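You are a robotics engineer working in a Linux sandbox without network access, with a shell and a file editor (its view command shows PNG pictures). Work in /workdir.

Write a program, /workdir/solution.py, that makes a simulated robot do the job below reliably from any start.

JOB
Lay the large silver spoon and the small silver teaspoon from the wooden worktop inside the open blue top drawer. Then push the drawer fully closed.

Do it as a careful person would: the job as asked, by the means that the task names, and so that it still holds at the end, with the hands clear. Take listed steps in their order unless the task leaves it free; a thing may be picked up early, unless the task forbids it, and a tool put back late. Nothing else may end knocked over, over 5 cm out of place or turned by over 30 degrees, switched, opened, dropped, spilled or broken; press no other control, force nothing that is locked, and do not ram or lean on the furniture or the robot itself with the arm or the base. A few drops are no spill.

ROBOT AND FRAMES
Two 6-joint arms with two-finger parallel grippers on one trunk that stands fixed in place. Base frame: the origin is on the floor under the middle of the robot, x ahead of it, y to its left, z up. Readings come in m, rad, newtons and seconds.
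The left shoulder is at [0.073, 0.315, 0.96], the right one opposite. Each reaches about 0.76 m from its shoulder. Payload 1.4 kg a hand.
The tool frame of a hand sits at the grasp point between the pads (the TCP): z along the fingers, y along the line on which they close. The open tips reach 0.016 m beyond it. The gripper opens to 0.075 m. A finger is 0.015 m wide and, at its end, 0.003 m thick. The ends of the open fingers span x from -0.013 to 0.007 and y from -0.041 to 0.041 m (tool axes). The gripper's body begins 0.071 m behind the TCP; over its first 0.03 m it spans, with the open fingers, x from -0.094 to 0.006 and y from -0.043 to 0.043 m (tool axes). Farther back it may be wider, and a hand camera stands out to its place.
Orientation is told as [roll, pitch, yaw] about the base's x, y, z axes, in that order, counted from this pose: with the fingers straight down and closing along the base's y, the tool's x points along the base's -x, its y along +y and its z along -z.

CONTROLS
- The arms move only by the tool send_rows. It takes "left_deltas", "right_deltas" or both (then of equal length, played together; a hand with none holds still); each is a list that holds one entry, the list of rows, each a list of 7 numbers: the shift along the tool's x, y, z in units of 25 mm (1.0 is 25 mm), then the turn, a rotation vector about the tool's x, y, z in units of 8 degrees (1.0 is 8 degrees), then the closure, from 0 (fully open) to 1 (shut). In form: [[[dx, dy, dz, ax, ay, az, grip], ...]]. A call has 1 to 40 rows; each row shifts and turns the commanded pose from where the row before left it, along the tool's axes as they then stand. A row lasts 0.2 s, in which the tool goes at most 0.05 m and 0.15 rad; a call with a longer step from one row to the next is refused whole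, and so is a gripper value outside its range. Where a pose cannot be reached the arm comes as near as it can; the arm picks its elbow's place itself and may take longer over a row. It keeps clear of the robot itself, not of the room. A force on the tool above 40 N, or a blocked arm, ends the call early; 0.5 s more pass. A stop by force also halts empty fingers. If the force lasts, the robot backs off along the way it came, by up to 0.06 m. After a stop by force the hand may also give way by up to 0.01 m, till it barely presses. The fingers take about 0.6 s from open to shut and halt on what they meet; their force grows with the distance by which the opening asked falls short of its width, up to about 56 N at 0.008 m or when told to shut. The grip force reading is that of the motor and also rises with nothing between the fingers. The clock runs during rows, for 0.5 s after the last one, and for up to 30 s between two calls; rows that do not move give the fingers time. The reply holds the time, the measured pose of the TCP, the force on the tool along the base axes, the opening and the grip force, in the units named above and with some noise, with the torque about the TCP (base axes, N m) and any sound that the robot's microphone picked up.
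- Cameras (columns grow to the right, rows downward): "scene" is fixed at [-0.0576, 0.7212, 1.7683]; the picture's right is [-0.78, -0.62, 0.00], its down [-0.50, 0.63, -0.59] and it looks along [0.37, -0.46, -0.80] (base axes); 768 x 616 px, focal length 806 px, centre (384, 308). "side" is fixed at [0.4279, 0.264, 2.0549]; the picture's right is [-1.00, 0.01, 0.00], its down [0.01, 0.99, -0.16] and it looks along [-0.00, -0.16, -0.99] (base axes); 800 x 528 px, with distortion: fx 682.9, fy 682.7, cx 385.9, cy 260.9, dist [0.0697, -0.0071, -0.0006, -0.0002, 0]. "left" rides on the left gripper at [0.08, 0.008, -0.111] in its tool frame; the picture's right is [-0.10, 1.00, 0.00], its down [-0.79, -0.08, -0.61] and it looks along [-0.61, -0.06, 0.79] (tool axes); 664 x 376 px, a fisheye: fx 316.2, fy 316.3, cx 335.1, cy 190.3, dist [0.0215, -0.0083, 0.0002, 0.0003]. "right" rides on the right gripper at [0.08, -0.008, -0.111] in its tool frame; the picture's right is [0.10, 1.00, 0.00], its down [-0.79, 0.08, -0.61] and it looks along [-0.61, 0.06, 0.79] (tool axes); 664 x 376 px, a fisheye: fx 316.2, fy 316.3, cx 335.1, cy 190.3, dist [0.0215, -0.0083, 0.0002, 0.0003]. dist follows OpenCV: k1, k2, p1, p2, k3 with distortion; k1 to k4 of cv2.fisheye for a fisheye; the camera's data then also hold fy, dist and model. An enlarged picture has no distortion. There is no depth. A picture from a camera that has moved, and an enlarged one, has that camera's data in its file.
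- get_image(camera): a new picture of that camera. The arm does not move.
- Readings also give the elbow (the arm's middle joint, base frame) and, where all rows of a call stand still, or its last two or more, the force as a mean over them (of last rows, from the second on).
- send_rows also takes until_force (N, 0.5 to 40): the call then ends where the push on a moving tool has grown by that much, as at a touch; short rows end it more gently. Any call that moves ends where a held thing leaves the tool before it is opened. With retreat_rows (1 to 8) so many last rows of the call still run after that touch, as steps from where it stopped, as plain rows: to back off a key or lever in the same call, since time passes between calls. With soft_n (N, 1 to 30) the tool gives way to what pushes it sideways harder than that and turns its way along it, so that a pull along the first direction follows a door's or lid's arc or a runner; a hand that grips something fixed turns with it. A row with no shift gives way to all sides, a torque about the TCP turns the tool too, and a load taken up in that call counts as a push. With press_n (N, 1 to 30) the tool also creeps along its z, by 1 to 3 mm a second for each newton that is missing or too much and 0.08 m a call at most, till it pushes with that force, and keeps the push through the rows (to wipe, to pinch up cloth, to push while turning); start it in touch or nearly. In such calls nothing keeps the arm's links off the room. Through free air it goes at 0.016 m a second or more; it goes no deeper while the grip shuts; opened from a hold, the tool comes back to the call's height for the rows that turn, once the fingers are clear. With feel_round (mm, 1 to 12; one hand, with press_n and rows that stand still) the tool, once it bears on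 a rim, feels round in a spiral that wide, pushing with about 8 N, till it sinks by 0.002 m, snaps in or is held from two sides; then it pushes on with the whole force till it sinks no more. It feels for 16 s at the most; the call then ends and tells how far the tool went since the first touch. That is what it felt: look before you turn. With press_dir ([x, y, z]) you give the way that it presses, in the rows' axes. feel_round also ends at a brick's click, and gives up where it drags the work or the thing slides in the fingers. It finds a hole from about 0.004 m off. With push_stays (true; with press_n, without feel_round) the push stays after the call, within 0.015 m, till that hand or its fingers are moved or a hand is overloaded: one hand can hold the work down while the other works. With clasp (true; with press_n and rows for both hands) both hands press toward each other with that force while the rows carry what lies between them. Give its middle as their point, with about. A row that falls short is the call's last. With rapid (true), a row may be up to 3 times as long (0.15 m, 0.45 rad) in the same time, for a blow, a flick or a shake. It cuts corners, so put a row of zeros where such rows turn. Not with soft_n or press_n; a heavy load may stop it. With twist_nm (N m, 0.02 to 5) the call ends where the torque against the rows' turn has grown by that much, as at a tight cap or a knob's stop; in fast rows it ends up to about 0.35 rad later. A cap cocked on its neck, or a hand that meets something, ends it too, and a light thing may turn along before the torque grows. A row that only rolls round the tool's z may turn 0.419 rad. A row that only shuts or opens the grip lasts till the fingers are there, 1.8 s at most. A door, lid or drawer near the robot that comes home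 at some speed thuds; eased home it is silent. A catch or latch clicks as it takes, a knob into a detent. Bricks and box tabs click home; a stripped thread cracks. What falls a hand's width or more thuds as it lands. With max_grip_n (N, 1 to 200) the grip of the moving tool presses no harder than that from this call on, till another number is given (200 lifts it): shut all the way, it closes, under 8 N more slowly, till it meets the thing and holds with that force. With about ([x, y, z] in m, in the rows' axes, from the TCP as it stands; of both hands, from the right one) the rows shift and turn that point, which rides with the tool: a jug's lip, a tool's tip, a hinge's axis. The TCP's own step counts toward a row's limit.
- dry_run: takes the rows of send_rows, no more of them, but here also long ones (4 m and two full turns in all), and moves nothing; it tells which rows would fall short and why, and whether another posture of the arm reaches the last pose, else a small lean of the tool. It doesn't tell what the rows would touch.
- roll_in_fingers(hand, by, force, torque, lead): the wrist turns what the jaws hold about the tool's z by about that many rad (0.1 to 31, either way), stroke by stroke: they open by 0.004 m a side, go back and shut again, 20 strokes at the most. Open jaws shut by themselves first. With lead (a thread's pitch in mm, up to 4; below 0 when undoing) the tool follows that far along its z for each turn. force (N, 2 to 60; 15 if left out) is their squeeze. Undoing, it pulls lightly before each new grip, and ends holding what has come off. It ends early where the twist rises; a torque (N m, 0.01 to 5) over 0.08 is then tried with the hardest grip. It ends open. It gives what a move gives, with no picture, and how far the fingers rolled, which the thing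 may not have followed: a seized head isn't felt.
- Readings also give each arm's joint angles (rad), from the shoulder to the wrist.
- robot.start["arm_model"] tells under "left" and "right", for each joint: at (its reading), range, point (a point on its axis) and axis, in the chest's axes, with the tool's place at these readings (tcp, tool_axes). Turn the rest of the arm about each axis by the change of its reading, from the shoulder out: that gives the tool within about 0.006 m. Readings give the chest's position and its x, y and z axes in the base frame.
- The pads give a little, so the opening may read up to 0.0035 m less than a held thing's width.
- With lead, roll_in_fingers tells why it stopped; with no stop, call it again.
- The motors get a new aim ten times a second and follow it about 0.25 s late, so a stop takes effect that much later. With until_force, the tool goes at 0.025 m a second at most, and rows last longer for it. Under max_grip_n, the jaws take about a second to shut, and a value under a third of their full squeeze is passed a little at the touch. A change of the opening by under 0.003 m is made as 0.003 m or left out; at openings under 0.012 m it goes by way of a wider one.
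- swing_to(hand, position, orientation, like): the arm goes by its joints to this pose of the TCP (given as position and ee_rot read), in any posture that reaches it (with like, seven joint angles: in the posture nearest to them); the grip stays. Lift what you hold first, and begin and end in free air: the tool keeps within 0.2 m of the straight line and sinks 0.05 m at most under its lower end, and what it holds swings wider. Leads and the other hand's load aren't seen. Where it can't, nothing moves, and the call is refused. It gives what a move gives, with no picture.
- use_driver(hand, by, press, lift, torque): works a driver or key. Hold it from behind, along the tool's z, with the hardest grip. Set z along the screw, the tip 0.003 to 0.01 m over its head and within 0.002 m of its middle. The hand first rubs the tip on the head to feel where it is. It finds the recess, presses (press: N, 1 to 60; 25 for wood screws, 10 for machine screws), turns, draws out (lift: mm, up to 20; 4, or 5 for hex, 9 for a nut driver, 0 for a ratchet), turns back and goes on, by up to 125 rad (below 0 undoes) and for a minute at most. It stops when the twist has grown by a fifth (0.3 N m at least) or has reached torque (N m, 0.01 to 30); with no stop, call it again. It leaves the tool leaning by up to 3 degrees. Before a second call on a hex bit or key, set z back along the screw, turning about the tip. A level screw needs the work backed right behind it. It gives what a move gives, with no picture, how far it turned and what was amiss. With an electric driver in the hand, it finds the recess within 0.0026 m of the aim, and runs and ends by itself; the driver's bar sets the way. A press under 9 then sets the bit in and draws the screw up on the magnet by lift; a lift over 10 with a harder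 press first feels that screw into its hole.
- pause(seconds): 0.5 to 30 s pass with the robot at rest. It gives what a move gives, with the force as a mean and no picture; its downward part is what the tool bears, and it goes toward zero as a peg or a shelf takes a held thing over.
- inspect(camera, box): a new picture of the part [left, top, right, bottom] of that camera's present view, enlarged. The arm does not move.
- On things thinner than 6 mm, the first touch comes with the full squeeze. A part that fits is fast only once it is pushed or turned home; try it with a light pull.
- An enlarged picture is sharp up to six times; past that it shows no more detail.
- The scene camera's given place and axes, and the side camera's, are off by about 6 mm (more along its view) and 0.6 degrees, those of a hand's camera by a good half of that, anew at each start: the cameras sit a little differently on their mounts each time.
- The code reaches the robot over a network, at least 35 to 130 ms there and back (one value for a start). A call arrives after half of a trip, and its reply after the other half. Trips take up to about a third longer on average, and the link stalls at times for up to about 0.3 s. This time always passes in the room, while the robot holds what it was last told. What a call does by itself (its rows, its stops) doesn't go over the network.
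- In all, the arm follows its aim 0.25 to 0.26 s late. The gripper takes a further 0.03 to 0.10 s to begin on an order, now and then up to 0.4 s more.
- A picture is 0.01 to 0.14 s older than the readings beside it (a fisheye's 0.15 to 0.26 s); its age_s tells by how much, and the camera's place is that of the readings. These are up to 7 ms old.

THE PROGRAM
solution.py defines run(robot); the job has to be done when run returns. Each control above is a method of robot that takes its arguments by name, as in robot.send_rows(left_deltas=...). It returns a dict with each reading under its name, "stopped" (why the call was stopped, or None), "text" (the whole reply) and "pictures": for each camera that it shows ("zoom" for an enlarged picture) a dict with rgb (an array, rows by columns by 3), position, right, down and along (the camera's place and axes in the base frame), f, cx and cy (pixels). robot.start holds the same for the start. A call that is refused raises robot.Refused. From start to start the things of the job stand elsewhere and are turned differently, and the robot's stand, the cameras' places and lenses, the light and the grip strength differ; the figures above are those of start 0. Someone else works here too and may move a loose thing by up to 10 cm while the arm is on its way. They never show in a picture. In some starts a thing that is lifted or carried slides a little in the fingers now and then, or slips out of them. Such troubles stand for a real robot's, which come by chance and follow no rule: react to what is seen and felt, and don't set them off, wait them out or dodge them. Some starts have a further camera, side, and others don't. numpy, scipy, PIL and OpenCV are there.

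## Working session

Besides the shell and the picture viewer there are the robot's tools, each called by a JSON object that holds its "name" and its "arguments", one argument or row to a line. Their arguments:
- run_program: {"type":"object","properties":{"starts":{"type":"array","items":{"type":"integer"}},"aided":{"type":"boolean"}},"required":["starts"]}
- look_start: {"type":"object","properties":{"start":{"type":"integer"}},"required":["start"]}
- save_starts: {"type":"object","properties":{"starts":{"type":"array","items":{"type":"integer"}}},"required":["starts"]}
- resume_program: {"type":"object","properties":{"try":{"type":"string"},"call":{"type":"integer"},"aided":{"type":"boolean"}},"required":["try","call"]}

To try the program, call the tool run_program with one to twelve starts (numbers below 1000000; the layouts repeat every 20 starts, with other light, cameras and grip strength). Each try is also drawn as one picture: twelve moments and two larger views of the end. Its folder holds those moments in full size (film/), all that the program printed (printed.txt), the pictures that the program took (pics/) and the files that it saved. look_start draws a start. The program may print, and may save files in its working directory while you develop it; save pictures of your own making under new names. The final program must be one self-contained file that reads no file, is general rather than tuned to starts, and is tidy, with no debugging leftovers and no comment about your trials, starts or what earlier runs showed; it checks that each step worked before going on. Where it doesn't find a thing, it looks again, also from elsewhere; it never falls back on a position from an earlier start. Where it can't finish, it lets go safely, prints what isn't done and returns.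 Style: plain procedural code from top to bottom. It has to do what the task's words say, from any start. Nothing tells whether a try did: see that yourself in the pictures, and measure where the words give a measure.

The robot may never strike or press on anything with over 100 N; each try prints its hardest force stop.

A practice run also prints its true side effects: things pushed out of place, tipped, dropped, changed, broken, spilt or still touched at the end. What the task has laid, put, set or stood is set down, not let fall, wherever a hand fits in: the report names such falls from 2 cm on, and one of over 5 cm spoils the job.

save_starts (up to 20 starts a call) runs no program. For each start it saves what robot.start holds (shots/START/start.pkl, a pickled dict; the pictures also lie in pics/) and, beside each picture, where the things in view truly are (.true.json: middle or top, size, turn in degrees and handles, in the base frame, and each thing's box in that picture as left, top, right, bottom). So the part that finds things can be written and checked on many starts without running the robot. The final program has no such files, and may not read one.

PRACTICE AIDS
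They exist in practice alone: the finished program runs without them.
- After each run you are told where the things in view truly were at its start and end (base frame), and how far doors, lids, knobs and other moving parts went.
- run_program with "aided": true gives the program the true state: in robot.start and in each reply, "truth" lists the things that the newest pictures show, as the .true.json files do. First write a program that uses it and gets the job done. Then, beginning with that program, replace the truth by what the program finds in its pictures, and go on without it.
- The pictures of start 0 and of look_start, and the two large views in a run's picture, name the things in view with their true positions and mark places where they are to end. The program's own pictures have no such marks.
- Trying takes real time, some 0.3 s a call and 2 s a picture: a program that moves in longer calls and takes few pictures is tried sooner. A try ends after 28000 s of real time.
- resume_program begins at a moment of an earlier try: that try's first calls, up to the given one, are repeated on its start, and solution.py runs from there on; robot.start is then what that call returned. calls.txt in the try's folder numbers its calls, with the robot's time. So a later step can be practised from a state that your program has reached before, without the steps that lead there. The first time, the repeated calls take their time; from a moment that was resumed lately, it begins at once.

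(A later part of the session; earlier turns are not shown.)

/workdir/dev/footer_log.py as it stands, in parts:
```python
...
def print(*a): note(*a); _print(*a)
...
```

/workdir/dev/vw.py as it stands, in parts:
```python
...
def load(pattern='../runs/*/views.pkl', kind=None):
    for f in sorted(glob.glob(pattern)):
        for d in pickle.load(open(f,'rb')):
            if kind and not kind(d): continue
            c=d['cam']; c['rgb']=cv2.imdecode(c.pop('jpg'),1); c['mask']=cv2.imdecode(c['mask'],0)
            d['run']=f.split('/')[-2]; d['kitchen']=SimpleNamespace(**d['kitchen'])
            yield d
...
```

{"name": "run_program", "arguments": {
  "starts": [231,217,209,212,213,216,219,210],
  "aided": true
}}

```text
start 231: the program ran to its end; ended at 216 s after 120 calls; force stops 0; side effects: none; picture: runs/014_start231/film.png
truly, at the start (base frame, m): spoon middle [0.665, 0.199, 0.919], turned -42.0 degrees; top shake counter drawer inside top [0.71, -0.044, 0.76], turned -45.0 degrees; teaspoon middle [0.623, 0.065, 0.917], turned 135.0 degrees; top shake counter drawer middle [0.663, -0.091, 0.778], slid to 0.32 (shut 0.0, open 0.475); gym towel middle [0.614, -0.536, 1.132], its own corners [[0.709, -0.434, 1.019], [0.515, -0.617, 1.032], [0.526, -0.635, 1.026], [0.716, -0.45, 1.037]], 12% lying open; shaker cup middle [0.693, 0.41, 0.985], turned 135.0 degrees
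truly, at the end (base frame, m): spoon middle [0.865, 0.127, 0.768], turned -27.0 degrees; teaspoon middle [0.748, 0.178, 0.767], turned 72.0 degrees; top shake counter drawer middle [0.89, 0.135, 0.778], slid to -0.0 (shut 0.0, open 0.475); gym towel middle [0.614, -0.536, 1.132], its own corners [[0.709, -0.434, 1.019], [0.515, -0.617, 1.032], [0.526, -0.635, 1.026], [0.716, -0.45, 1.037]], 12% lying open
truly, parts that move: top shake counter drawer slides from 0 (shut) to 475 (open) mm: 320 at the start, -0 to 320 on the way, -0 at the end; shake mixer power switch slides from 0 (shut) to 16 (open) mm: 0 at the start, 0 to 0 on the way, 0 at the end; shake mixer cup holder turns from 0 (shut) to 360 (open) degrees: -0 at the start, -0 to -0 on the way, -0 at the end; second shake counter drawer slides from 0 (shut) to 475 (open) mm: 0 at the start, 0 to 0 on the way, 0 at the end; third shake counter drawer slides from 0 (shut) to 475 (open) mm: 0 at the start, 0 to 0 on the way, 0 at the end
Done: both spoons lie in the drawer and it is shut.
grip+ lay_+ rake grip+ lay_+ push+ calls 120 t 216.3

start 217: the program ran to its end; ended at 309 s after 169 calls; force stops 0; side effects: none; picture: runs/014_start217/film.png
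truly, at the start (base frame, m): spoon middle [0.764, 0.124, 0.919], turned -36.0 degrees; top shake counter drawer inside top [0.71, 0.027, 0.76], turned -45.0 degrees; teaspoon middle [0.636, 0.189, 0.917], turned -126.0 degrees; top shake counter drawer middle [0.663, -0.02, 0.778], slid to 0.32 (shut 0.0, open 0.475); gym towel middle [0.614, -0.465, 1.132], its own corners [[0.709, -0.363, 1.019], [0.515, -0.546, 1.032], [0.526, -0.564, 1.026], [0.716, -0.38, 1.037]], 12% lying open; shaker cup middle [0.693, 0.481, 0.985], turned 135.0 degrees
truly, at the end (base frame, m): spoon middle [0.864, 0.121, 0.768], turned -45.0 degrees; teaspoon middle [0.795, 0.245, 0.767], turned -160.0 degrees; top shake counter drawer middle [0.89, 0.206, 0.778], slid to -0.0 (shut 0.0, open 0.475); gym towel middle [0.614, -0.465, 1.132], its own corners [[0.709, -0.363, 1.019], [0.515, -0.546, 1.032], [0.526, -0.564, 1.026], [0.716, -0.38, 1.037]], 12% lying open
truly, parts that move: top shake counter drawer slides from 0 (shut) to 475 (open) mm: 320 at the start, 0 to 320 on the way, -0 at the end; shake mixer power switch slides from 0 (shut) to 16 (open) mm: 0 at the start, 0 to 0 on the way, 0 at the end; second shake counter drawer slides from 0 (shut) to 475 (open) mm: 0 at the start, 0 to 0 on the way, 0 at the end; shake mixer cup holder turns from 0 (shut) to 360 (open) degrees: -0 at the start, -0 to -0 on the way, -0 at the end; third shake counter drawer slides from 0 (shut) to 475 (open) mm: 0 at the start, 0 to 0 on the way, 0 at the end
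Done: both spoons lie in the drawer and it is shut.
rake grip- rake grip+ lay_+ rake grip+ lay_+ push+ calls 169 t 308.8

start 209: the program ran to its end; ended at 243 s after 131 calls; force stops 0; side effects: none; picture: runs/014_start209/film.png
truly, at the start (base frame, m): spoon middle [0.677, 0.118, 0.919], turned -33.0 degrees; top shake counter drawer inside top [0.71, 0.027, 0.76], turned -45.0 degrees; teaspoon middle [0.735, 0.165, 0.917], turned 138.0 degrees; top shake counter drawer middle [0.663, -0.02, 0.778], slid to 0.32 (shut 0.0, open 0.475); gym towel middle [0.614, -0.465, 1.132], its own corners [[0.709, -0.363, 1.019], [0.515, -0.546, 1.032], [0.526, -0.564, 1.026], [0.716, -0.38, 1.037]], 12% lying open; shaker cup middle [0.693, 0.481, 0.985], turned 135.0 degrees
truly, at the end (base frame, m): spoon middle [0.88, 0.177, 0.768], turned -55.0 degrees; teaspoon middle [0.809, 0.19, 0.767], turned 110.0 degrees; top shake counter drawer middle [0.89, 0.206, 0.778], slid to -0.0 (shut 0.0, open 0.475); gym towel middle [0.614, -0.465, 1.132], its own corners [[0.709, -0.363, 1.019], [0.515, -0.546, 1.032], [0.526, -0.564, 1.026], [0.716, -0.38, 1.037]], 12% lying open
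truly, parts that move: top shake counter drawer slides from 0 (shut) to 475 (open) mm: 320 at the start, 0 to 320 on the way, -0 at the end; shake mixer power switch slides from 0 (shut) to 16 (open) mm: 0 at the start, 0 to 0 on the way, 0 at the end; second shake counter drawer slides from 0 (shut) to 475 (open) mm: 0 at the start, 0 to 0 on the way, 0 at the end; third shake counter drawer slides from 0 (shut) to 475 (open) mm: 0 at the start, 0 to 0 on the way, 0 at the end; shake mixer cup holder turns from 0 (shut) to 360 (open) degrees: -0 at the start, -0 to -0 on the way, -0 at the end
Done: both spoons lie in the drawer and it is shut.
grip- grip+ lay_+ rake grip+ lay_+ push+ calls 131 t 242.7

start 212: the program ran to its end; ended at 287 s after 159 calls; force stops 0; side effects: none; picture: runs/014_start212/film.png
truly, at the start (base frame, m): spoon middle [0.729, 0.078, 0.919], turned 144.0 degrees; top shake counter drawer inside top [0.675, -0.009, 0.76], turned -45.0 degrees; teaspoon middle [0.588, 0.1, 0.917], turned 135.0 degrees; top shake counter drawer middle [0.628, -0.056, 0.778], slid to 0.32 (shut 0.0, open 0.475); gym towel middle [0.578, -0.5, 1.132], its own corners [[0.674, -0.398, 1.019], [0.48, -0.582, 1.032], [0.49, -0.6, 1.026], [0.68, -0.415, 1.037]], 12% lying open; shaker cup middle [0.658, 0.445, 0.985], turned 135.0 degrees
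truly, at the end (base frame, m): spoon middle [0.786, 0.176, 0.769], turned 118.0 degrees; teaspoon middle [0.796, 0.233, 0.767], turned 130.0 degrees; top shake counter drawer middle [0.854, 0.171, 0.778], slid to -0.0 (shut 0.0, open 0.475); gym towel middle [0.578, -0.5, 1.132], its own corners [[0.674, -0.398, 1.019], [0.48, -0.582, 1.032], [0.49, -0.6, 1.026], [0.68, -0.415, 1.037]], 12% lying open
truly, parts that move: top shake counter drawer slides from 0 (shut) to 475 (open) mm: 320 at the start, 0 to 320 on the way, -0 at the end; shake mixer power switch slides from 0 (shut) to 16 (open) mm: 0 at the start, 0 to 0 on the way, 0 at the end; shake mixer cup holder turns from 0 (shut) to 360 (open) degrees: -0 at the start, -0 to -0 on the way, -0 at the end; second shake counter drawer slides from 0 (shut) to 475 (open) mm: 0 at the start, 0 to 0 on the way, 0 at the end; third shake counter drawer slides from 0 (shut) to 475 (open) mm: 0 at the start, 0 to 0 on the way, 0 at the end
Done: both spoons lie in the drawer and it is shut.
grip- rake grip+ lay_+ rake grip+ lay_+ push+ calls 159 t 286.5

start 213: the program ran to its end; ended at 224 s after 125 calls; force stops 0; side effects: none; picture: runs/014_start213/film.png
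truly, at the start (base frame, m): spoon middle [0.636, 0.313, 0.919], turned -50.0 degrees; top shake counter drawer inside top [0.64, 0.168, 0.76], turned -45.0 degrees; teaspoon middle [0.667, 0.368, 0.917], turned 138.0 degrees; top shake counter drawer middle [0.593, 0.121, 0.778], slid to 0.32 (shut 0.0, open 0.475); gym towel middle [0.543, -0.324, 1.132], its own corners [[0.639, -0.222, 1.019], [0.444, -0.405, 1.032], [0.455, -0.423, 1.026], [0.645, -0.238, 1.037]], 12% lying open; whey tablet middle [0.74, 0.384, 0.922], turned -175.0 degrees; whey tablet middle [0.73, 0.423, 0.922], turned 135.0 degrees; whey tablet dish middle [0.746, 0.407, 0.917], turned 135.0 degrees; whey tablet middle [0.768, 0.413, 0.922], turned -125.0 degrees; shaker cup middle [0.622, 0.622, 0.985], turned 135.0 degrees; shaker cup middle [0.707, 0.566, 0.985], turned 135.0 degrees; shaker lid middle [0.622, 0.622, 1.077], turned 135.0 degrees; shaker lid middle [0.707, 0.566, 1.077], turned 135.0 degrees
truly, at the end (base frame, m): spoon middle [0.825, 0.338, 0.768], turned -46.0 degrees; teaspoon middle [0.724, 0.336, 0.767], turned 154.0 degrees; top shake counter drawer middle [0.819, 0.347, 0.778], slid to 0.0 (shut 0.0, open 0.475); gym towel middle [0.543, -0.324, 1.132], its own corners [[0.639, -0.222, 1.019], [0.444, -0.405, 1.032], [0.455, -0.423, 1.026], [0.645, -0.238, 1.037]], 12% lying open
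truly, parts that move: top shake counter drawer slides from 0 (shut) to 475 (open) mm: 320 at the start, 0 to 320.1 on the way, 0 at the end; shake mixer power switch slides from 0 (shut) to 16 (open) mm: 0 at the start, 0 to 0 on the way, 0 at the end; second shake counter drawer slides from 0 (shut) to 475 (open) mm: 0 at the start, 0 to 0 on the way, 0 at the end; third shake counter drawer slides from 0 (shut) to 475 (open) mm: 0 at the start, 0 to 0 on the way, 0 at the end; shake mixer cup holder turns from 0 (shut) to 360 (open) degrees: -0 at the start, -0 to -0 on the way, -0 at the end
Done: both spoons lie in the drawer and it is shut.
grip+ lay_+ rake grip+ lay_+ push+ calls 125 t 224.4

start 216: the program ran to its end; ended at 673 s after 275 calls; force stops 0; side effects: snack spoon was dropped, not set down; spoon was let fall 13 cm into its place; picture: runs/014_start216/film.png
truly, at the start (base frame, m): spoon middle [0.632, 0.187, 0.919], turned 121.0 degrees; top shake counter drawer inside top [0.64, 0.027, 0.76], turned -45.0 degrees; teaspoon middle [0.476, 0.262, 0.917], turned 60.0 degrees; top shake counter drawer middle [0.593, -0.02, 0.778], slid to 0.32 (shut 0.0, open 0.475); gym towel middle [0.543, -0.465, 1.132], its own corners [[0.639, -0.363, 1.019], [0.444, -0.546, 1.032], [0.455, -0.564, 1.026], [0.645, -0.38, 1.037]], 12% lying open; shaker cup middle [0.622, 0.481, 0.985], turned 135.0 degrees; whey tablet middle [0.73, 0.281, 0.922], turned 135.0 degrees; shaker lid middle [0.622, 0.481, 1.077], turned 135.0 degrees; whey tablet middle [0.74, 0.243, 0.922], turned -175.0 degrees; whey tablet dish middle [0.746, 0.265, 0.917], turned 135.0 degrees
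truly, at the end (base frame, m): spoon middle [0.537, 0.006, 0.768], turned 135.0 degrees; top shake counter drawer inside top [0.64, 0.027, 0.76], turned -45.0 degrees; teaspoon middle [0.409, 0.128, 0.768], turned -116.0 degrees; top shake counter drawer middle [0.593, -0.02, 0.778], slid to 0.32 (shut 0.0, open 0.475); gym towel middle [0.543, -0.465, 1.132], its own corners [[0.639, -0.363, 1.019], [0.444, -0.546, 1.032], [0.455, -0.564, 1.026], [0.645, -0.38, 1.037]], 12% lying open; shaker lid middle [0.622, 0.481, 1.077], turned 135.0 degrees; shaker cup middle [0.622, 0.481, 0.985], turned 135.0 degrees; shaker lid middle [0.707, 0.424, 1.077], turned 135.0 degrees; shaker cup middle [0.707, 0.424, 0.985], turned 135.0 degrees
truly, parts that move: top shake counter drawer slides from 0 (shut) to 475 (open) mm: 320 at the start, 320 to 320 on the way, 320 at the end; shake mixer power switch slides from 0 (shut) to 16 (open) mm: 0 at the start, 0 to 0 on the way, 0 at the end; second shake counter drawer slides from 0 (shut) to 475 (open) mm: 0 at the start, 0 to 0 on the way, 0 at the end; shake mixer cup holder turns from 0 (shut) to 360 (open) degrees: -0 at the start, -0 to -0 on the way, -0 at the end
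Not done: the teaspoon could not be laid in the drawer, which is left open.
grip+ lay_- rake grip+ lay_- grip+ lay_- calls 275 t 672.5

start 219: the program ran to its end; ended at 210 s after 116 calls; force stops 0; side effects: none; picture: runs/014_start219/film.png
truly, at the start (base frame, m): spoon middle [0.622, 0.089, 0.919], turned 143.0 degrees; top shake counter drawer inside top [0.64, 0.027, 0.76], turned -45.0 degrees; teaspoon middle [0.607, 0.234, 0.917], turned 138.0 degrees; top shake counter drawer middle [0.593, -0.02, 0.778], slid to 0.32 (shut 0.0, open 0.475); gym towel middle [0.543, -0.465, 1.132], its own corners [[0.639, -0.363, 1.019], [0.444, -0.546, 1.032], [0.455, -0.564, 1.026], [0.645, -0.38, 1.037]], 12% lying open; shaker cup middle [0.622, 0.481, 0.985], turned 135.0 degrees; whey tablet middle [0.73, 0.281, 0.922], turned 135.0 degrees; shaker lid middle [0.622, 0.481, 1.077], turned 135.0 degrees; whey tablet middle [0.74, 0.243, 0.922], turned -175.0 degrees; whey tablet dish middle [0.746, 0.265, 0.917], turned 135.0 degrees
truly, at the end (base frame, m): spoon middle [0.744, 0.197, 0.769], turned 134.0 degrees; teaspoon middle [0.782, 0.239, 0.767], turned 135.0 degrees; top shake counter drawer middle [0.819, 0.206, 0.778], slid to -0.0 (shut 0.0, open 0.475); gym towel middle [0.543, -0.465, 1.132], its own corners [[0.639, -0.363, 1.019], [0.444, -0.546, 1.032], [0.455, -0.564, 1.026], [0.645, -0.38, 1.037]], 12% lying open
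truly, parts that move: top shake counter drawer slides from 0 (shut) to 475 (open) mm: 320 at the start, 0 to 320 on the way, -0 at the end; shake mixer power switch slides from 0 (shut) to 16 (open) mm: 0 at the start, 0 to 0 on the way, 0 at the end; second shake counter drawer slides from 0 (shut) to 475 (open) mm: 0 at the start, 0 to 0 on the way, 0 at the end; third shake counter drawer slides from 0 (shut) to 475 (open) mm: 0 at the start, 0 to 0 on the way, 0 at the end; shake mixer cup holder turns from 0 (shut) to 360 (open) degrees: -0 at the start, -0 to -0 on the way, -0 at the end
Done: both spoons lie in the drawer and it is shut.
grip+ lay_+ grip+ lay_+ push+ calls 116 t 210.1

start 210: the program ran to its end; ended at 237 s after 131 calls; force stops 0; side effects: none; picture: runs/014_start210/film.png
truly, at the start (base frame, m): spoon middle [0.669, 0.328, 0.919], turned -52.0 degrees; top shake counter drawer inside top [0.64, 0.168, 0.76], turned -45.0 degrees; teaspoon middle [0.53, 0.326, 0.917], turned -68.0 degrees; top shake counter drawer middle [0.593, 0.121, 0.778], slid to 0.32 (shut 0.0, open 0.475); gym towel middle [0.543, -0.324, 1.132], its own corners [[0.639, -0.222, 1.019], [0.444, -0.405, 1.032], [0.455, -0.423, 1.026], [0.645, -0.238, 1.037]], 12% lying open; whey tablet middle [0.74, 0.384, 0.922], turned -175.0 degrees; whey tablet middle [0.73, 0.423, 0.922], turned 135.0 degrees; whey tablet dish middle [0.746, 0.407, 0.917], turned 135.0 degrees; whey tablet middle [0.768, 0.413, 0.922], turned -125.0 degrees; shaker cup middle [0.622, 0.622, 0.985], turned 135.0 degrees; shaker cup middle [0.707, 0.566, 0.985], turned 135.0 degrees; shaker lid middle [0.622, 0.622, 1.077], turned 135.0 degrees; shaker lid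 middle [0.707, 0.566, 1.077], turned 135.0 degrees
truly, at the end (base frame, m): spoon middle [0.788, 0.297, 0.768], turned -45.0 degrees; teaspoon middle [0.79, 0.364, 0.767], turned -46.0 degrees; top shake counter drawer middle [0.819, 0.347, 0.778], slid to 0.0 (shut 0.0, open 0.475); gym towel middle [0.543, -0.324, 1.132], its own corners [[0.639, -0.222, 1.019], [0.444, -0.405, 1.032], [0.455, -0.423, 1.026], [0.645, -0.238, 1.037]], 12% lying open
truly, parts that move: top shake counter drawer slides from 0 (shut) to 475 (open) mm: 320 at the start, 0 to 320.1 on the way, 0 at the end; shake mixer power switch slides from 0 (shut) to 16 (open) mm: 0 at the start, 0 to 0 on the way, 0 at the end; second shake counter drawer slides from 0 (shut) to 475 (open) mm: 0 at the start, 0 to 0 on the way, 0 at the end; third shake counter drawer slides from 0 (shut) to 475 (open) mm: 0 at the start, 0 to 0 on the way, 0 at the end; shake mixer cup holder turns from 0 (shut) to 360 (open) degrees: -0 at the start, -0 to -0 on the way, -0 at the end
Done: both spoons lie in the drawer and it is shut.
grip+ lay_+ grip- grip- grip+ lay_+ push+ calls 131 t 236.8
```

```bash
cd /workdir/runs/014_start216; grep -v "^  #\|   look" trace.txt | cut -c1-190 | head -60; grep -n "stopped\|heard\|reach" trace.txt | cut -c1-260
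```

```text
KITCHEN 0.178 [0.6494 0.0389] -45.5 front -0.278 err [-2. 12.] -0.5
KITCHEN 0.035 [0.7384 0.0067] -72.3 front -0.316 err [84. 52.] -27.3
KITCHEN 0.179 [0.6467 0.0368] -45.3 front -0.283 err [-2.  9.] -0.3
FIND top spo k[-120   91  910] y165.8 s0.67(0.61 0.67 0.67) err[2 5] -0.5
FIND top tea k[-283   37  910] y104.0 s0.67(0.62 0.61 0.71) err[1 3] -1.3 | spo k[-123   92  911] y165.5 s0.46(0.00 0.61 0.65) err[4 5] -0.8
PLAN spoon cost 18.8 rake a0.33 l30 pull [-0.12  0.04]
PLAN teaspoon cost 0.4 grasp a-0.27 t0 l20 room 0.045 to tea k[ -40 -113  760] y0.0
FIND top tea k[-279   33  911] y104.2 s0.64(0.55 0.67 0.64) err[-4  0] -1.1 | spo k[-120   87  913] y166.8 s0.59(0.70 0.58 0.53) err[1 9] 0.5
PLAN teaspoon cost 0.4 grasp a-0.27 t0 l20 room 0.045 to tea k[ -40 -103  760] y0.0
TRACK hover tea k[-279   34  912] y105.2 s0.49(0.48 0.59 0.49) err[-3  0] -0.1 step [0.6 0.  0.5] tip [-0.27  0.55 33.51]
TRACK touch tea k[-280   35  911] y105.3 s0.51(0.51 0.60 0.40) err[-2  0] -0.1 step [1.4 0.1 2. ] tip [-0.26 -2.04  2.48]
EVENT grip_spoon True o0.0070 spo k[-117   95  919] y166 t0 tea k[-279   36  917] y105 t2
EVENT lay_spoon False o0.0200 spo k[-117   95  919] y166 t0 tea k[-232 -105  768] y289 t176
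FIND drawer 
FIND top spo k[-122   92  911] y166.0 s0.66(0.62 0.67 0.66) err[4 4] -0.3
FIND top spo k[-123   91  912] y165.5 s0.45(0.00 0.58 0.66) err[5 6] -0.8 | tea k[-59 278 914] y270.5 s0.43(0.49 0.15 0.55) err[-381  177] -18.8
FIND top spo k[-121   91  911] y166.7 s0.66(0.62 0.68 0.66) err[3 5] 0.3
FIND top spo k[-122   91  911] y165.8 s0.64(0.58 0.69 0.63) err[3 5] -0.5
FIND top spo k[-127   89  914] y166.3 s0.59(0.57 0.52 0.62) err[8 9] -0.0
PLAN spoon cost 16.7 rake a0.33 l30 pull [-0.1  -0.02]
PLAN teaspoon cost inf None
FIND top spo k[-120   93  910] y165.8 s0.67(0.63 0.67 0.66) err[2 3] -0.6
PLAN spoon cost 16.8 rake a0.33 l30 pull [-0.1  -0.02]
TRACK hover spo k[-121   93  910] y165.8 s0.58(0.58 0.65 0.58) err[3 3] -0.5 step [ 1.  -0.5 -0.7] tip [ 0.33  2.38 32.23]
EVENT rake_spoon None o0.0000 spo k[-202   86  924] y168 t15 tea k[-232 -105  768] y289 t176
FIND top tea k[-222   79  922] y177.6 s0.43(0.43 0.66 0.33) err[  -2 -184] -111.7
FIND top spo k[-217   81  915] y176.9 s0.57(0.66 0.66 0.47) err[8 7] 1.6 | tea k[-75 274 918] y204.6 s0.47(0.36 0.40 0.55) err[-301 -279] -84.7
PLAN teaspoon cost 42.0 rake a0.33 l52 pull [-0.1  -0.12]
PLAN spoon cost 1.5 grasp a-0.27 t180 l34 room 0.053 to spo k[ -60 -103  760] y180.0
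FIND top spo k[-214   87  913] y176.7 s0.60(0.62 0.65 0.55) err[5 2] 1.4
PLAN spoon cost 1.9 grasp a-0.27 t180 l36 room 0.043 to spo k[-60 -93 760] y180.0
TRACK hover spo k[-208   87  909] y177.5 s0.65(0.65 0.66 0.00) err[0 1] 2.2 step [-5.2 -0.1 -3.4] tip [-0.24  0.96 36.07]
TRACK touch spo k[-212   87  907] y177.2 s0.44(0.44 0.58 0.19) err[4 1] 1.9 step [3.8 0.  0.2] tip [-0.29  1.46  5.3 ]
EVENT grip_spoon True o0.0092 spo k[-209   86  919] y174 t15 tea k[-232 -105  768] y289 t176
EVENT lay_spoon False o0.0260 spo k[-206   89  919] y173 t0 tea k[-232 -105  768] y289 t176
FIND drawer 
FIND top spo k[-210   87  911] y173.2 s0.67(0.68 0.71 0.64) err[3 3] -0.1
FIND top spo k[-210   87  912] y173.0 s0.68(0.65 0.68 0.67) err[4 3] -0.4 | tea k[-57 280 914] y269.8 s0.43(0.50 0.15 0.54) err[-385  174] -19.5
FIND top tea k[-75 270 916] y203.2 s0.43(0.41 0.34 0.47) err[-292 -283] -86.1
FIND top spo k[-212   86  913] y173.3 s0.67(0.61 0.70 0.67) err[5 4] 0.0
FIND top spo k[-211   84  911] y173.4 s0.66(0.63 0.66 0.65) err[4 6] 0.1
PLAN spoon cost 2.5 grasp a-0.27 t180 l38 room 0.043 to spo k[-60 -93 760] y180.0
PLAN teaspoon cost 45.5 rake a0.33 l48 pull [-0.08 -0.12]
FIND top spo k[-207   87  909] y173.4 s0.67(0.63 0.68 0.66) err[1 2] 0.1
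PLAN spoon cost 2.1 grasp a-0.27 t183 l36 room 0.046 to spo k[-60 -93 760] y177.0
TRACK hover spo k[-207   90  909] y173.0 s0.66(0.66 0.67 0.00) err[ 1 -1] -0.3 step [ 0.2 -2.7 -0.2] tip [-0.27  1.85 37.37]
TRACK touch spo k[-205   91  907] y172.6 s0.61(0.60 0.68 0.61) err[-1 -2] -0.8 step [-1.4 -1.3  0.3] tip [-0.27  0.89  5.16]
EVENT grip_spoon True o0.0099 spo k[-206   86  919] y174 t2 tea k[-232 -105  768] y289 t176
EVENT lay_spoon False o0.0268 spo k[ -55 -100  768] y180 t14 tea k[-232 -105  768] y289 t176
FIND drawer spo k[-60 -96 761] y181.3 s0.56(0.51 0.52 0.60) err[ 5 -4] 1.0
FIND top 
FIND top tea k[-58 278 914] y270.6 s0.43(0.48 0.16 0.56) err[-381  179] -18.7
FIND top 
FIND top tea k[-64 272 916] y271.2 s0.43(0.48 0.16 0.55) err[-373  176] -18.1
FIND top 
PLAN teaspoon cost inf None
FIND top 
FIND top 
FIND top tea k[-79 278 917] y207.8 s0.43(0.37 0.31 0.52) err[-314 -267] -81.5
FIND top 
44:  #26 set_down<lay_spoon<g<work_on_spoon t52 p[0.4876, 0.1943, 0.9795] F[-0.5, -0.3, -0.4] o0.0000 g40 stopped in row 7 (left hand): the held thing left the tool; the commanded pose is now the measured one
133:  #80 shift<rise<set_down<lay_spoon t158 p[0.5905, 0.2123, 0.9767] F[-0.1, 0.0, -0.2] o0.0000 g39 stopped in row 4 (left hand): the held thing left the tool; the commanded pose is now the measured one
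194:  #118 shift<rise<set_down<lay_spoon t234 p[0.5674, -0.021, 0.9229] F[-4.1, 2.3, 1.7] o0.0099 g53 left hand out of reach, approached as far as the arm can: row 8 (row 8: the arm can't take that pose from this posture; short by 0.004 m and 0.0 rad)
196:  #120 set_opening<lay_spoon<g<work_on_spoon t237 p[0.5667, -0.0201, 0.9195] F[1.7, -0.9, 0.3] o0.0268 g0 heard: thud
198:  #121 shift<rise<work_on_spoon<lay_spoons t237 p[0.565, -0.0189, 0.918] F[1.6, -1.7, -0.3] o0.0268 g0 left hand out of reach, approached as far as the arm can: row 1 (row 1: the arm can't take that pose from this posture; short by 0.008 m and 0.0 rad)
```

View /workdir/runs/014_start216/film.png

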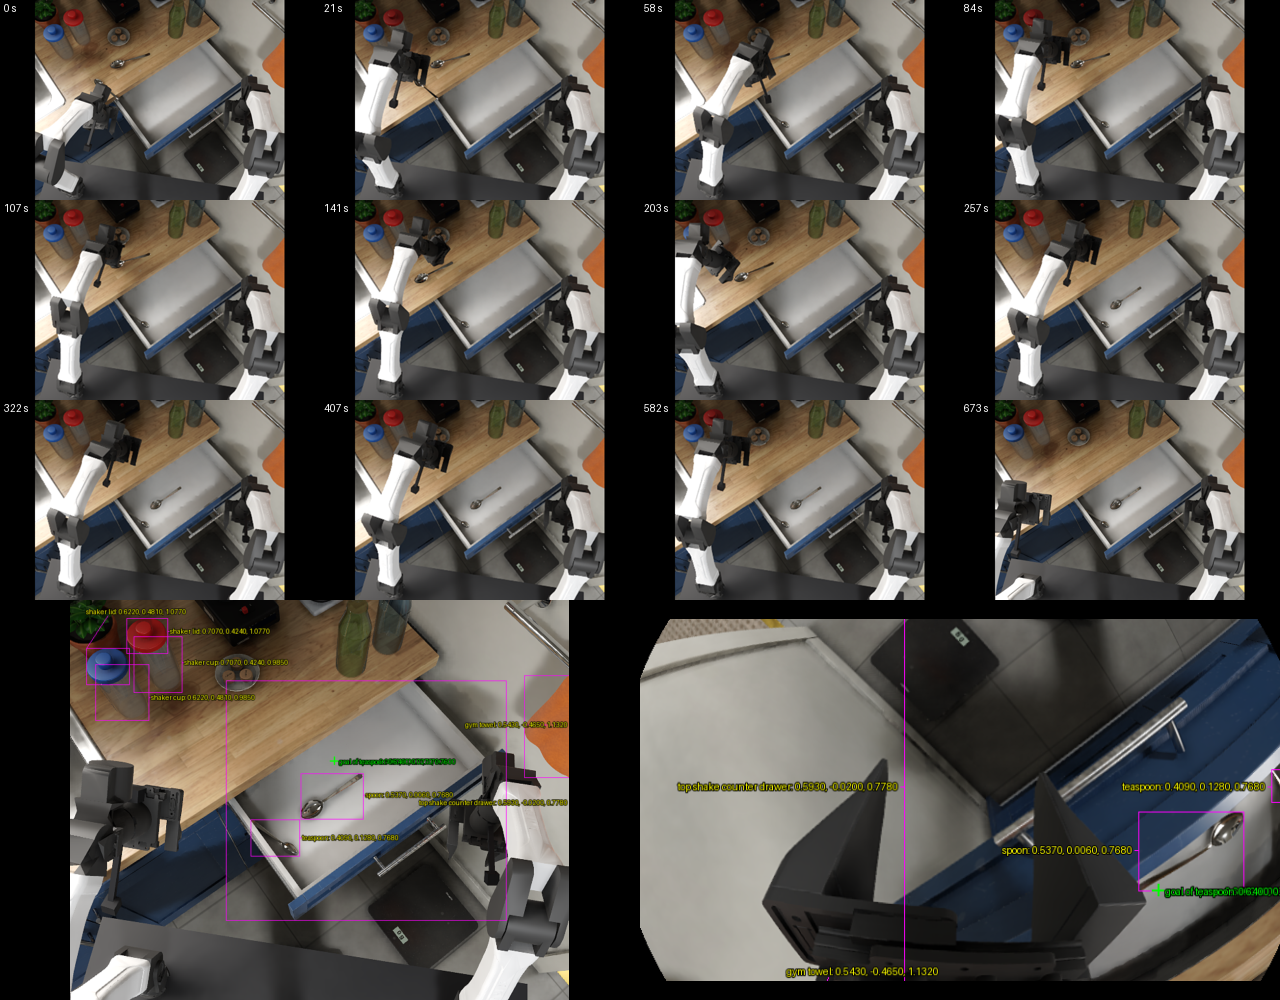

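```bash
cd /workdir/runs/014_start216; sed -n '/#106 /,/#121 /p' trace.txt | cut -c1-150; cd ..; for r in 014*; do echo $r; grep -h "stopped\|reach" $r/trace.txt | cut -c1-200; done
```

```text
  #106 shift<settle_at<land<grip_spoon t215 p[0.5928, 0.2111, 0.949] F[4.3, -0.1, 0.0] o0.0264 g0 
  #107 shift<lower_to_touch<land<grip_spoon t216 p[0.5933, 0.2112, 0.9401] F[5.7, -1.1, 1.7] o0.0264 g0 
  #108 shift<lower_to_touch<land<grip_spoon t218 p[0.5938, 0.2113, 0.9298] F[8.6, -0.6, 1.8] o0.0264 g0 
  #109 shift<lower_to_touch<land<grip_spoon t219 p[0.5935, 0.2112, 0.924] F[10.3, 0.2, 4.2] o0.0264 g0 
  #110 shift<lower_to_touch<land<grip_spoon t220 p[0.5934, 0.2111, 0.9232] F[6.1, 0.4, 5.6] o0.0264 g1 
  #111 shift<ease_off<grip_spoon<g t221 p[0.5932, 0.2106, 0.9235] F[-0.3, 0.3, 1.2] o0.0264 g1 
  #112 get_image {'camera': 'left'}
   look twist [-1.6 -0.9 -0.8] mount [ 1.9  1.1 -3.1] spo k[-206   89  919] y173 t0 tea k[-232 -105  768] y289 t176
TRACK touch spo k[-205   91  907] y172.6 s0.61(0.60 0.68 0.61) err[-1 -2] -0.8 step [-1.4 -1.3  0.3] tip [-0.27  0.89  5.16]
  #113 set_opening<grip_spoon<g<work_on_spoon t223 p[0.5919, 0.2101, 0.9236] F[-5.4, 0.3, -0.2] o0.0099 g53 
EVENT grip_spoon True o0.0099 spo k[-206   86  919] y174 t2 tea k[-232 -105  768] y289 t176
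  #114 shift<rise<set_down<lay_spoon t225 p[0.5921, 0.2099, 0.9771] F[-6.1, 0.3, -2.7] o0.0099 g53 
  #115 set_down<lay_spoon<g<work_on_spoon t228 p[0.5295, 0.0035, 0.971] F[7.8, -4.3, 2.4] o0.0099 g53 
  #116 set_down<lay_spoon<g<work_on_spoon t230 p[0.5658, -0.0201, 0.8295] F[-1.7, 0.3, -0.3] o0.0099 g53 
  #117 shift<lower_to_touch<set_down<lay_spoon t232 p[0.5697, -0.0228, 0.8259] F[2.1, -0.6, 0.8] o0.0099 g53 
  #118 shift<rise<set_down<lay_spoon t234 p[0.5674, -0.021, 0.9229] F[-4.1, 2.3, 1.7] o0.0099 g53 left hand out of reach, approached as far as the arm
  #119 shift<ease_off<lay_spoon<g t235 p[0.5667, -0.0208, 0.923] F[-2.1, 3.3, 1.0] o0.0099 g53 
  #120 set_opening<lay_spoon<g<work_on_spoon t237 p[0.5667, -0.0201, 0.9195] F[1.7, -0.9, 0.3] o0.0268 g0 heard: thud
EVENT lay_spoon False o0.0268 spo k[ -55 -100  768] y180 t14 tea k[-232 -105  768] y289 t176
  #121 shift<rise<work_on_spoon<lay_spoons t237 p[0.565, -0.0189, 0.918] F[1.6, -1.7, -0.3] o0.0268 g0 left hand out of reach, approached as far as th
014_start209
  #115 shift<rise<work_on_spoon<lay_spoons t199 p[0.5786, -0.0603, 0.8872] F[0.3, -0.8, 0.4] o0.0195 g0 left hand out of reach, approached as far as the arm can: row 9 (row 9: the arm is stretched; sh
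014_start210
014_start212
  #81 shift<rise<work_on_spoon<lay_spoons t138 p[0.5683, -0.0205, 0.9039] F[-2.8, 3.0, 1.7] o0.0201 g0 left hand out of reach, approached as far as the arm can: row 10 (row 10: the arm can't take that
  #143 shift<rise<work_on_spoon<lay_spoons t242 p[0.5645, -0.094, 0.9076] F[-3.7, 3.1, 1.6] o0.0266 g0 left hand out of reach, approached as far as the arm can: row 10 (row 10: the arm is stretched; s
014_start213
014_start216
  #26 set_down<lay_spoon<g<work_on_spoon t52 p[0.4876, 0.1943, 0.9795] F[-0.5, -0.3, -0.4] o0.0000 g40 stopped in row 7 (left hand): the held thing left the tool; the commanded pose is now the measure
  #80 shift<rise<set_down<lay_spoon t158 p[0.5905, 0.2123, 0.9767] F[-0.1, 0.0, -0.2] o0.0000 g39 stopped in row 4 (left hand): the held thing left the tool; the commanded pose is now the measured one
  #118 shift<rise<set_down<lay_spoon t234 p[0.5674, -0.021, 0.9229] F[-4.1, 2.3, 1.7] o0.0099 g53 left hand out of reach, approached as far as the arm can: row 8 (row 8: the arm can't take that pose f
  #121 shift<rise<work_on_spoon<lay_spoons t237 p[0.565, -0.0189, 0.918] F[1.6, -1.7, -0.3] o0.0268 g0 left hand out of reach, approached as far as the arm can: row 1 (row 1: the arm can't take that p
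014_start217
  #101 shift<rise<work_on_spoon<lay_spoons t175 p[0.5793, 0.0219, 0.8823] F[0.7, 0.0, -1.4] o0.0195 g0 left hand out of reach, approached as far as the arm can: row 9 (row 9: the arm can't take that p
  #154 shift<rise<work_on_spoon<lay_spoons t266 p[0.58, -0.0664, 0.9048] F[0.4, 1.1, 0.3] o0.0264 g0 left hand out of reach, approached as far as the arm can: row 10 (row 10: the arm is stretched; sho
014_start219
014_start231
  #46 shift<rise<work_on_spoon<lay_spoons t76 p[0.5713, -0.073, 0.896] F[-3.7, 3.0, 0.0] o0.0265 g0 left hand out of reach, approached as far as the arm can: row 9 (row 9: the arm is stretched; short 
  #104 shift<rise<work_on_spoon<lay_spoons t172 p[0.5026, -0.0779, 0.8713] F[-1.2, 0.8, 0.3] o0.0191 g0 left hand out of reach, approached as far as the arm can: row 8 (row 8: the arm can't take that 
```

```bash
cd /workdir; grep -rl "snack" --include=*.json --include=*.txt . | head; cat runs/014_start216/printed.txt | head; python3 - <<'E'
import pickle,glob,numpy as np
out=[]
for f in sorted(glob.glob('runs/01[34]*/log.pkl')):
    L=[l for l in pickle.load(open(f,'rb')) if 'left_position' in l['r']]
    seq=None
    for a,b in zip(L,L[1:]):
        if 'lower_to_touch' in b['who']:
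            if seq is None: seq=[f.split('/')[1][-3:], 'lay' if 'lay_spoon' in b['who'] else 'grip' if 'grip_spoon' in b['who'] else 'rake']
            seq.append('%d/%.0f'%(round(1000*(a['r']['left_position'][2]-b['r']['left_position'][2])), b['r']['left_contact_force'][2]))
        elif seq: out.append(' '.join(seq)+'  z%.0f'%(1000*a['r']['left_position'][2])); seq=None
print('\n'.join(out))
E
```

```text
Not done: the teaspoon could not be laid in the drawer, which is left open.
grip+ lay_- rake grip+ lay_- grip+ lay_- calls 275 t 672.5
200 grip 8/3 13/1 3/1 0/5  z926
200 lay 10/2 11/1 10/3 9/1 10/1 11/2 10/2 1/5  z774
200 grip 5/1 11/1 5/3 1/5  z925
200 lay 11/1 9/2 11/2 9/3 11/2 10/1 10/2 1/4  z769
211 grip 9/2 10/2 7/3 1/7  z925
211 grip 7/3 9/2 8/4 1/6  z926
211 grip 8/1 8/1 9/3 1/5  z925
211 grip 7/1 10/2 8/2 2/8  z926
211 grip 10/2 11/2 4/5 1/8  z925
211 grip 8/1 7/1 6/4 1/7  z925
211 grip 3/1 9/2 7/1 4/5 1/8  z926
211 grip 5/2 9/1 11/0 1/7  z926
211 lay 13/2 11/2 10/3 7/2 6/3 9/2 9/2 1/4  z780
211 rake 21/1 12/4 1/3 1/6  z933
211 grip 6/2 10/3 9/2 5/5 1/8  z926
211 lay 25/1 9/1 8/2 5/1 0/2  z929
214 grip 10/2 10/2 10/3 1/8  z931
214 lay 10/2 10/2 11/1 9/1 11/1 9/2 3/9  z778
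214 grip 10/1 9/2 6/6 1/10  z932
209 grip 15/2 12/2 0/6 1/8  z931
209 grip 6/1 10/2 4/4 1/3  z931
209 lay 4/1 7/2 6/2 5/3 10/3 4/4  z789
209 rake 3/2 1/3 0/4  z932
209 grip 17/-1 10/2 3/3 0/6  z929
209 lay 7/1 9/1 8/1 12/2 9/1 2/2  z783
210 grip 11/0 8/2 1/6 1/9  z929
210 lay 8/1 10/1 9/2 11/1 9/2 6/2 1/6  z777
210 grip 19/1 1/5 1/6  z932
210 grip 13/2 6/3 1/6 1/6  z932
210 grip 13/1 9/3 1/4 1/7  z931
210 lay 7/2 10/3 10/1 10/2 5/3 4/4 1/7  z778
212 grip 6/2 12/1 5/4 1/6 1/8  z929
212 rake 13/0 6/3 0/4 1/5  z931
212 grip 9/2 10/1 9/2 1/5 0/7  z928
212 lay 8/1 7/2 10/1 13/1 8/2 5/3 1/4  z780
212 rake 26/1 8/3 1/3 1/5  z931
212 grip 10/0 16/2 1/6 0/5 1/8  z928
212 lay 5/1 4/3 8/2 9/3 6/3 1/4  z788
213 grip 10/0 11/2 10/2 1/5 1/7  z916
213 lay 11/1 9/1 10/1 8/2 9/2 11/2 8/3 1/6  z764
213 rake 19/2 4/4 2/5 2/6  z923
213 grip 7/3 11/1 11/1 3/4 0/7  z918
213 grip 8/1 10/1 3/4 1/7  z917
213 lay 10/1 10/1 10/1 11/1 10/2 7/3 3/4  z772
216 grip 8/1 9/1 9/2 1/8  z926
216 rake 8/1 10/2 1/3 1/5  z927
216 grip 6/3 10/2 6/4 1/6 1/8  z923
216 grip 9/2 10/2 6/4 1/6  z923
216 lay 4/1  z826
217 rake 20/-0 5/2 0/6  z934
217 grip 19/2 7/2 1/5 0/6  z930
217 rake 8/4 10/1 2/5 1/5  z933
217 grip 7/1 12/2 9/-0 0/4 1/8  z930
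217 lay 6/1 12/1 9/1 8/1 9/3 4/2 2/4  z780
217 rake 10/1 11/2 3/2 1/2  z931
217 grip 6/2 9/3 6/3 1/5  z931
217 lay 5/1 10/1 12/1 9/2 8/2 4/3 3/2  z782
219 grip 27/0 11/2 1/5 1/6  z935
219 lay 9/1 7/2 9/1 10/2 8/2 1/5  z786
219 grip 12/2 17/2 5/4 1/4  z936
219 grip 1/2 1/2 1/3  z936
219 grip 22/1 12/2 1/3 1/5  z937
219 lay 8/1 5/1 10/2 10/2 3/3  z789
231 grip 6/2 10/2 4/3 1/5 1/8  z927
231 grip 13/2 8/4 1/6  z927
231 lay 2/2 12/1 4/1 9/2 11/2 7/2 0/3  z781
231 rake 16/3 3/4 1/5 1/4  z933
231 grip 16/2 11/2 1/6 1/8  z927
231 lay 7/-0 11/1 7/1 9/2 8/2 1/6  z780
```

```bash
cd /workdir/runs; for r in 014_start210 014_start209 014_start212 014_start217; do echo $r; grep "^TRACK\|^EVENT\|FIND drawer" $r/trace.txt | cut -c1-170; done
```

```text
014_start210
TRACK hover tea k[-190   26  916] y337.6 s0.63(0.63 0.63 0.37) err[-4  2] 1.2 step [ 1.6 -0.2 -0.7] tip [-0.28 -0.59 34.3 ]
TRACK touch tea k[-189   26  913] y337.3 s0.65(0.65 0.65 0.29) err[-3  3] 0.9 step [1.1 0.6 0.8] tip [-0.29 -1.55  3.87]
EVENT grip_spoon True o0.0073 spo k[-89 121 919] y352 t0 tea k[-188   22  917] y338 t0
EVENT lay_spoon True o0.0194 spo k[-89 121 919] y352 t0 tea k[-31 -93 767] y358 t0
FIND drawer tea k[-35 -91 764] y0.1 s0.60(0.73 0.49 0.57) err[-4  1] 1.7
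TRACK hover spo k[-99 125 917] y352.8 s0.52(0.52 0.57 0.43) err[-10   3] 0.3 step [-1.2  3.3  0.4] tip [-0.31 -0.67 52.22]
TRACK touch spo k[-100  123  917] y351.8 s0.25(0.39 0.24 0.25) err[-10   0] -0.6 step [-0.2 -2.   0.1] tip [-0.32 -0.54  5.57]
EVENT grip_spoon False o0.0000 spo k[-88 120 919] y354 t4 tea k[-31 -93 767] y358 t0
TRACK hover spo k[-97 123 916] y354.3 s0.52(0.55 0.52 0.36) err[-9  2] -0.1 step [ 1.   2.2 -1.3] tip [-0.32 -1.92 46.27]
TRACK touch spo k[-97 123 914] y354.2 s0.28(0.33 0.28 0.14) err[-9  2] -0.2 step [ 0.1  0.1 -2.6] tip [-0.32  0.02  8.4 ]
EVENT grip_spoon False o0.0000 spo k[-85 114 919] y1 t0 tea k[-31 -93 767] y358 t0
TRACK hover spo k[-93 118 917] y2.1 s0.58(0.59 0.58 0.41) err[-8  4] 0.7 step [ 1.2  2.5 -0.5] tip [-0.28 -2.32 38.57]
TRACK touch spo k[-93 116 915] y1.0 s0.34(0.47 0.34 0.28) err[-8  2] -0.5 step [ 0.2 -1.8  0.2] tip [-0.27  0.89  5.43]
EVENT grip_spoon True o0.0105 spo k[-85 120 919] y5 t2 tea k[-31 -93 767] y358 t0
EVENT lay_spoon True o0.0262 spo k[  14 -146  768] y0 t4 tea k[-31 -93 767] y358 t0
FIND drawer tea k[-35 -95 764] y359.7 s0.67(0.76 0.53 0.67) err[-5 -2] 1.3 | spo k[  10 -147  764] y0.5 s0.53(0.67 0.44 0.49) err[-4 -1] 0.1
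EVENT push_home True o0.0000 spo k[ 17 182 768] y359 t14 tea k[-28 232 767] y358 t13
014_start209
TRACK hover spo k[-97  30 917] y12.5 s0.54(0.53 0.64 0.54) err[-7 -3] 0.1 step [-0.2 -0.1  0.4] tip [-0.26  0.46 50.39]
TRACK touch spo k[-97  31 916] y12.5 s0.40(0.52 0.40 0.37) err[-7 -1] 0.1 step [ 0.4  1.8 -2.4] tip [-0.27 -1.8   7.81]
EVENT grip_spoon False o0.0000 spo k[-87  31 919] y12 t14 tea k[-83 108 917] y183 t0
TRACK hover spo k[-93  26 916] y14.8 s0.47(0.47 0.56 0.23) err[-7 -3] 2.4 step [-5.   0.3  2.9] tip [-0.24 -1.17 29.84]
TRACK touch spo k[-98  27 914] y14.6 s0.26(0.26 0.30 0.20) err[-11  -1] 2.2 step [-4.   2.2 -0.8] tip [-0.26 -2.26  6.4 ]
EVENT grip_spoon True o0.0102 spo k[-87  29 919] y13 t14 tea k[-83 108 917] y183 t0
EVENT lay_spoon True o0.0261 spo k[  12 -106  768] y349 t14 tea k[-83 108 917] y183 t0
FIND drawer spo k[  19 -107  757] y351.5 s0.57(0.66 0.56 0.52) err[ 6 -1] 2.2
TRACK hover tea k[-82 100 920] y183.4 s0.65(0.63 0.68 0.65) err[0 7] 0.0 step [-3.9 -0.1  2.5] tip [ 0.34  0.87 53.77]
EVENT rake_spoon None o0.0000 spo k[  12 -106  768] y349 t14 tea k[-232   41  920] y152 t14
TRACK hover tea k[-248   37  919] y154.2 s0.47(0.47 0.61 0.00) err[9 1] 2.8 step [-2.9 -2.  -1.3] tip [-0.26  0.64 52.5 ]
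TRACK touch tea k[-248   37  915] y154.1 s0.53(0.53 0.61 0.18) err[8 2] 2.8 step [-0.9  0.5  1.3] tip [-0.26  0.76  4.12]
EVENT grip_spoon True o0.0015 spo k[  12 -106  768] y349 t14 tea k[-239   32  922] y153 t83
EVENT lay_spoon True o0.0195 spo k[  12 -106  768] y349 t14 tea k[ -47 -146  767] y156 t18
FIND drawer spo k[  15 -107  762] y350.9 s0.72(0.82 0.72 0.65) err[2 0] 1.6 | tea k[ -53 -151  770] y156.3 s0.65(0.75 0.62 0.61) err[3 3] 1.0
EVENT push_home True o0.0000 spo k[ 10 219 768] y350 t14 tea k[-49 178 767] y155 t18
014_start212
TRACK hover tea k[-142   -3  916] y177.2 s0.34(0.34 0.38 -0.00) err[45 45] 1.0 step [-0.8  9.3  1.7] tip [ -0.27 -12.87  46.93]
TRACK hover tea k[-146   -4  914] y175.9 s0.33(0.33 0.39 -0.00) err[48 48] -0.4 step [ 3.8  1.5 -1.9] tip [-0.29 -1.04 34.06]
TRACK touch tea k[-148   -2  913] y175.1 s0.30(0.30 0.33 0.02) err[49 47] -1.1 step [ 1.7 -1.6 -0.1] tip [-0.28  1.19  5.84]
EVENT grip_spoon False o0.0000 spo k[-25  90 919] y189 t0 tea k[-95  40 917] y176 t13
TRACK hover tea k[-105   36  918] y177.4 s0.61(0.62 0.61 0.30) err[10  5] 1.2 step [ 2.5 -3.1 -2.6] tip [ 0.33  4.16 39.27]
EVENT rake_spoon None o0.0000 spo k[-25  90 919] y189 t0 tea k[-223   63  930] y177 t21
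TRACK hover tea k[-236   62  916] y186.1 s0.62(0.62 0.65 0.43) err[5 1] 1.8 step [-0.4  1.1 -0.1] tip [-0.27 -1.34 37.88]
TRACK touch tea k[-230   63  913] y184.9 s0.52(0.52 0.53 0.41) err[-2  1] 0.7 step [-6.5 -0.5  2. ] tip [-0.22 -0.63  3.22]
EVENT grip_spoon True o0.0061 spo k[-25  90 919] y189 t0 tea k[-232   65  917] y183 t13
EVENT lay_spoon True o0.0201 spo k[-25  90 919] y189 t0 tea k[-87 -80 767] y178 t18
FIND drawer tea k[-94 -80 773] y175.7 s0.71(0.79 0.69 0.66) err[6 0] -1.6
TRACK hover spo k[-25  84 916] y188.3 s0.66(0.56 0.66 0.69) err[1 6] -0.9 step [-0.   2.4  1.7] tip [ 0.32 -0.6  48.99]
EVENT rake_spoon None o0.0000 spo k[-172   73  919] y189 t7 tea k[-87 -81 767] y177 t18
TRACK hover spo k[-178   65  914] y193.1 s0.58(0.58 0.65 0.00) err[1 3] 1.8 step [-2.6  3.  -0.7] tip [-0.27 -3.   49.17]
TRACK touch spo k[-180   64  912] y193.4 s0.27(0.27 0.35 0.06) err[4 3] 2.2 step [ 2.1  0.5 -0.9] tip [-0.28  0.37  6.5 ]
EVENT grip_spoon True o0.0091 spo k[-177   68  919] y191 t14 tea k[-87 -81 767] y177 t18
EVENT lay_spoon True o0.0266 spo k[ -52 -126  768] y164 t0 tea k[-87 -79 767] y176 t18
FIND drawer spo k[ -55 -128  765] y162.9 s0.56(0.69 0.56 0.48) err[2 1] -0.4 | tea k[-88 -80 767] y173.9 s0.56(0.78 0.49 0.47) err[1 1] -2.4
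EVENT push_home True o0.0000 spo k[-54 200 769] y163 t17 tea k[-87 247 767] y175 t18
014_start217
TRACK hover tea k[-180   42  917] y279.7 s0.63(0.65 0.63 0.57) err[ 4 -2] 0.8 step [ 2.2  1.1 -0.8] tip [ 0.31 -1.42 56.76]
EVENT rake_spoon None o0.0000 spo k[-42  91 919] y9 t0 tea k[-306  119  922] y281 t36
TRACK hover tea k[-311  109  919] y274.2 s0.58(0.66 0.58 -0.04) err[ 8 -4] -2.7 step [-4.5 -1.5  1.8] tip [-0.25  1.09 49.65]
TRACK touch tea k[-311  112  917] y275.7 s0.51(0.51 0.60 0.36) err[ 4 -4] -1.2 step [-3.1  0.3  0. ] tip [-0.24 -0.92  5.33]
EVENT grip_spoon False o0.0000 spo k[-42  91 919] y9 t0 tea k[-268  131  917] y297 t13
TRACK hover tea k[-266  130  913] y299.4 s0.53(0.53 0.69 0.23) err[2 2] 2.5 step [2.5 2.4 1.5] tip [ 0.32 -6.34 34.07]
EVENT rake_spoon None o0.0000 spo k[-42  91 919] y9 t0 tea k[-333  111  922] y295 t35
TRACK hover tea k[-346   92  920] y290.0 s0.52(0.59 0.52 0.08) err[11 -3] -2.9 step [-4.5 -1.9  0.7] tip [-0.23 -0.35 23.02]
TRACK touch tea k[-347   94  915] y289.6 s0.60(0.61 0.60 0.15) err[ 8 -3] -3.3 step [-2.6 -0.1  2.4] tip [-0.25  0.39  2.84]
EVENT grip_spoon True o0.0059 spo k[-42  91 919] y9 t0 tea k[-347  104  917] y290 t20
EVENT lay_spoon True o0.0195 spo k[-42  91 919] y9 t0 tea k[ -99 -128  767] y241 t13
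FIND drawer tea k[-107 -134  769] y243.2 s0.69(0.77 0.69 0.64) err[8 2] -0.7
TRACK hover spo k[-43  84 919] y9.5 s0.49(0.49 0.41 0.62) err[-2 -6] 0.5 step [ 2.  -0.4  0.8] tip [-0.4  -1.02 31.45]
EVENT rake_spoon None o0.0000 spo k[-187   72  919] y8 t4 tea k[-106 -126  767] y244 t18
TRACK hover spo k[-194   70  917] y8.3 s0.55(0.55 0.61 0.42) err[-6 -1] 0.3 step [-0.1 -1.3  0. ] tip [-0.27  0.58 32.44]
TRACK touch spo k[-191   71  915] y8.5 s0.45(0.51 0.45 0.29) err[-3  0] 0.6 step [ 2.8  0.5 -0.4] tip [-0.28  0.15  6.13]
EVENT grip_spoon True o0.0105 spo k[-187   69  919] y9 t3 tea k[-106 -126  767] y244 t18
EVENT lay_spoon True o0.0264 spo k[  30 -168  768] y360 t4 tea k[-106 -126  767] y244 t18
FIND drawer spo k[  30 -169  767] y0.3 s0.48(0.47 0.42 0.49) err[ 0 -1] 0.4 | tea k[ -96 -121  758] y241.6 s0.45(0.85 0.68 0.25) err[-9  6] -2.3
EVENT push_home True o0.0000 spo k[ 31 159 768] y360 t14 tea k[-105  198  767] y245 t18
```

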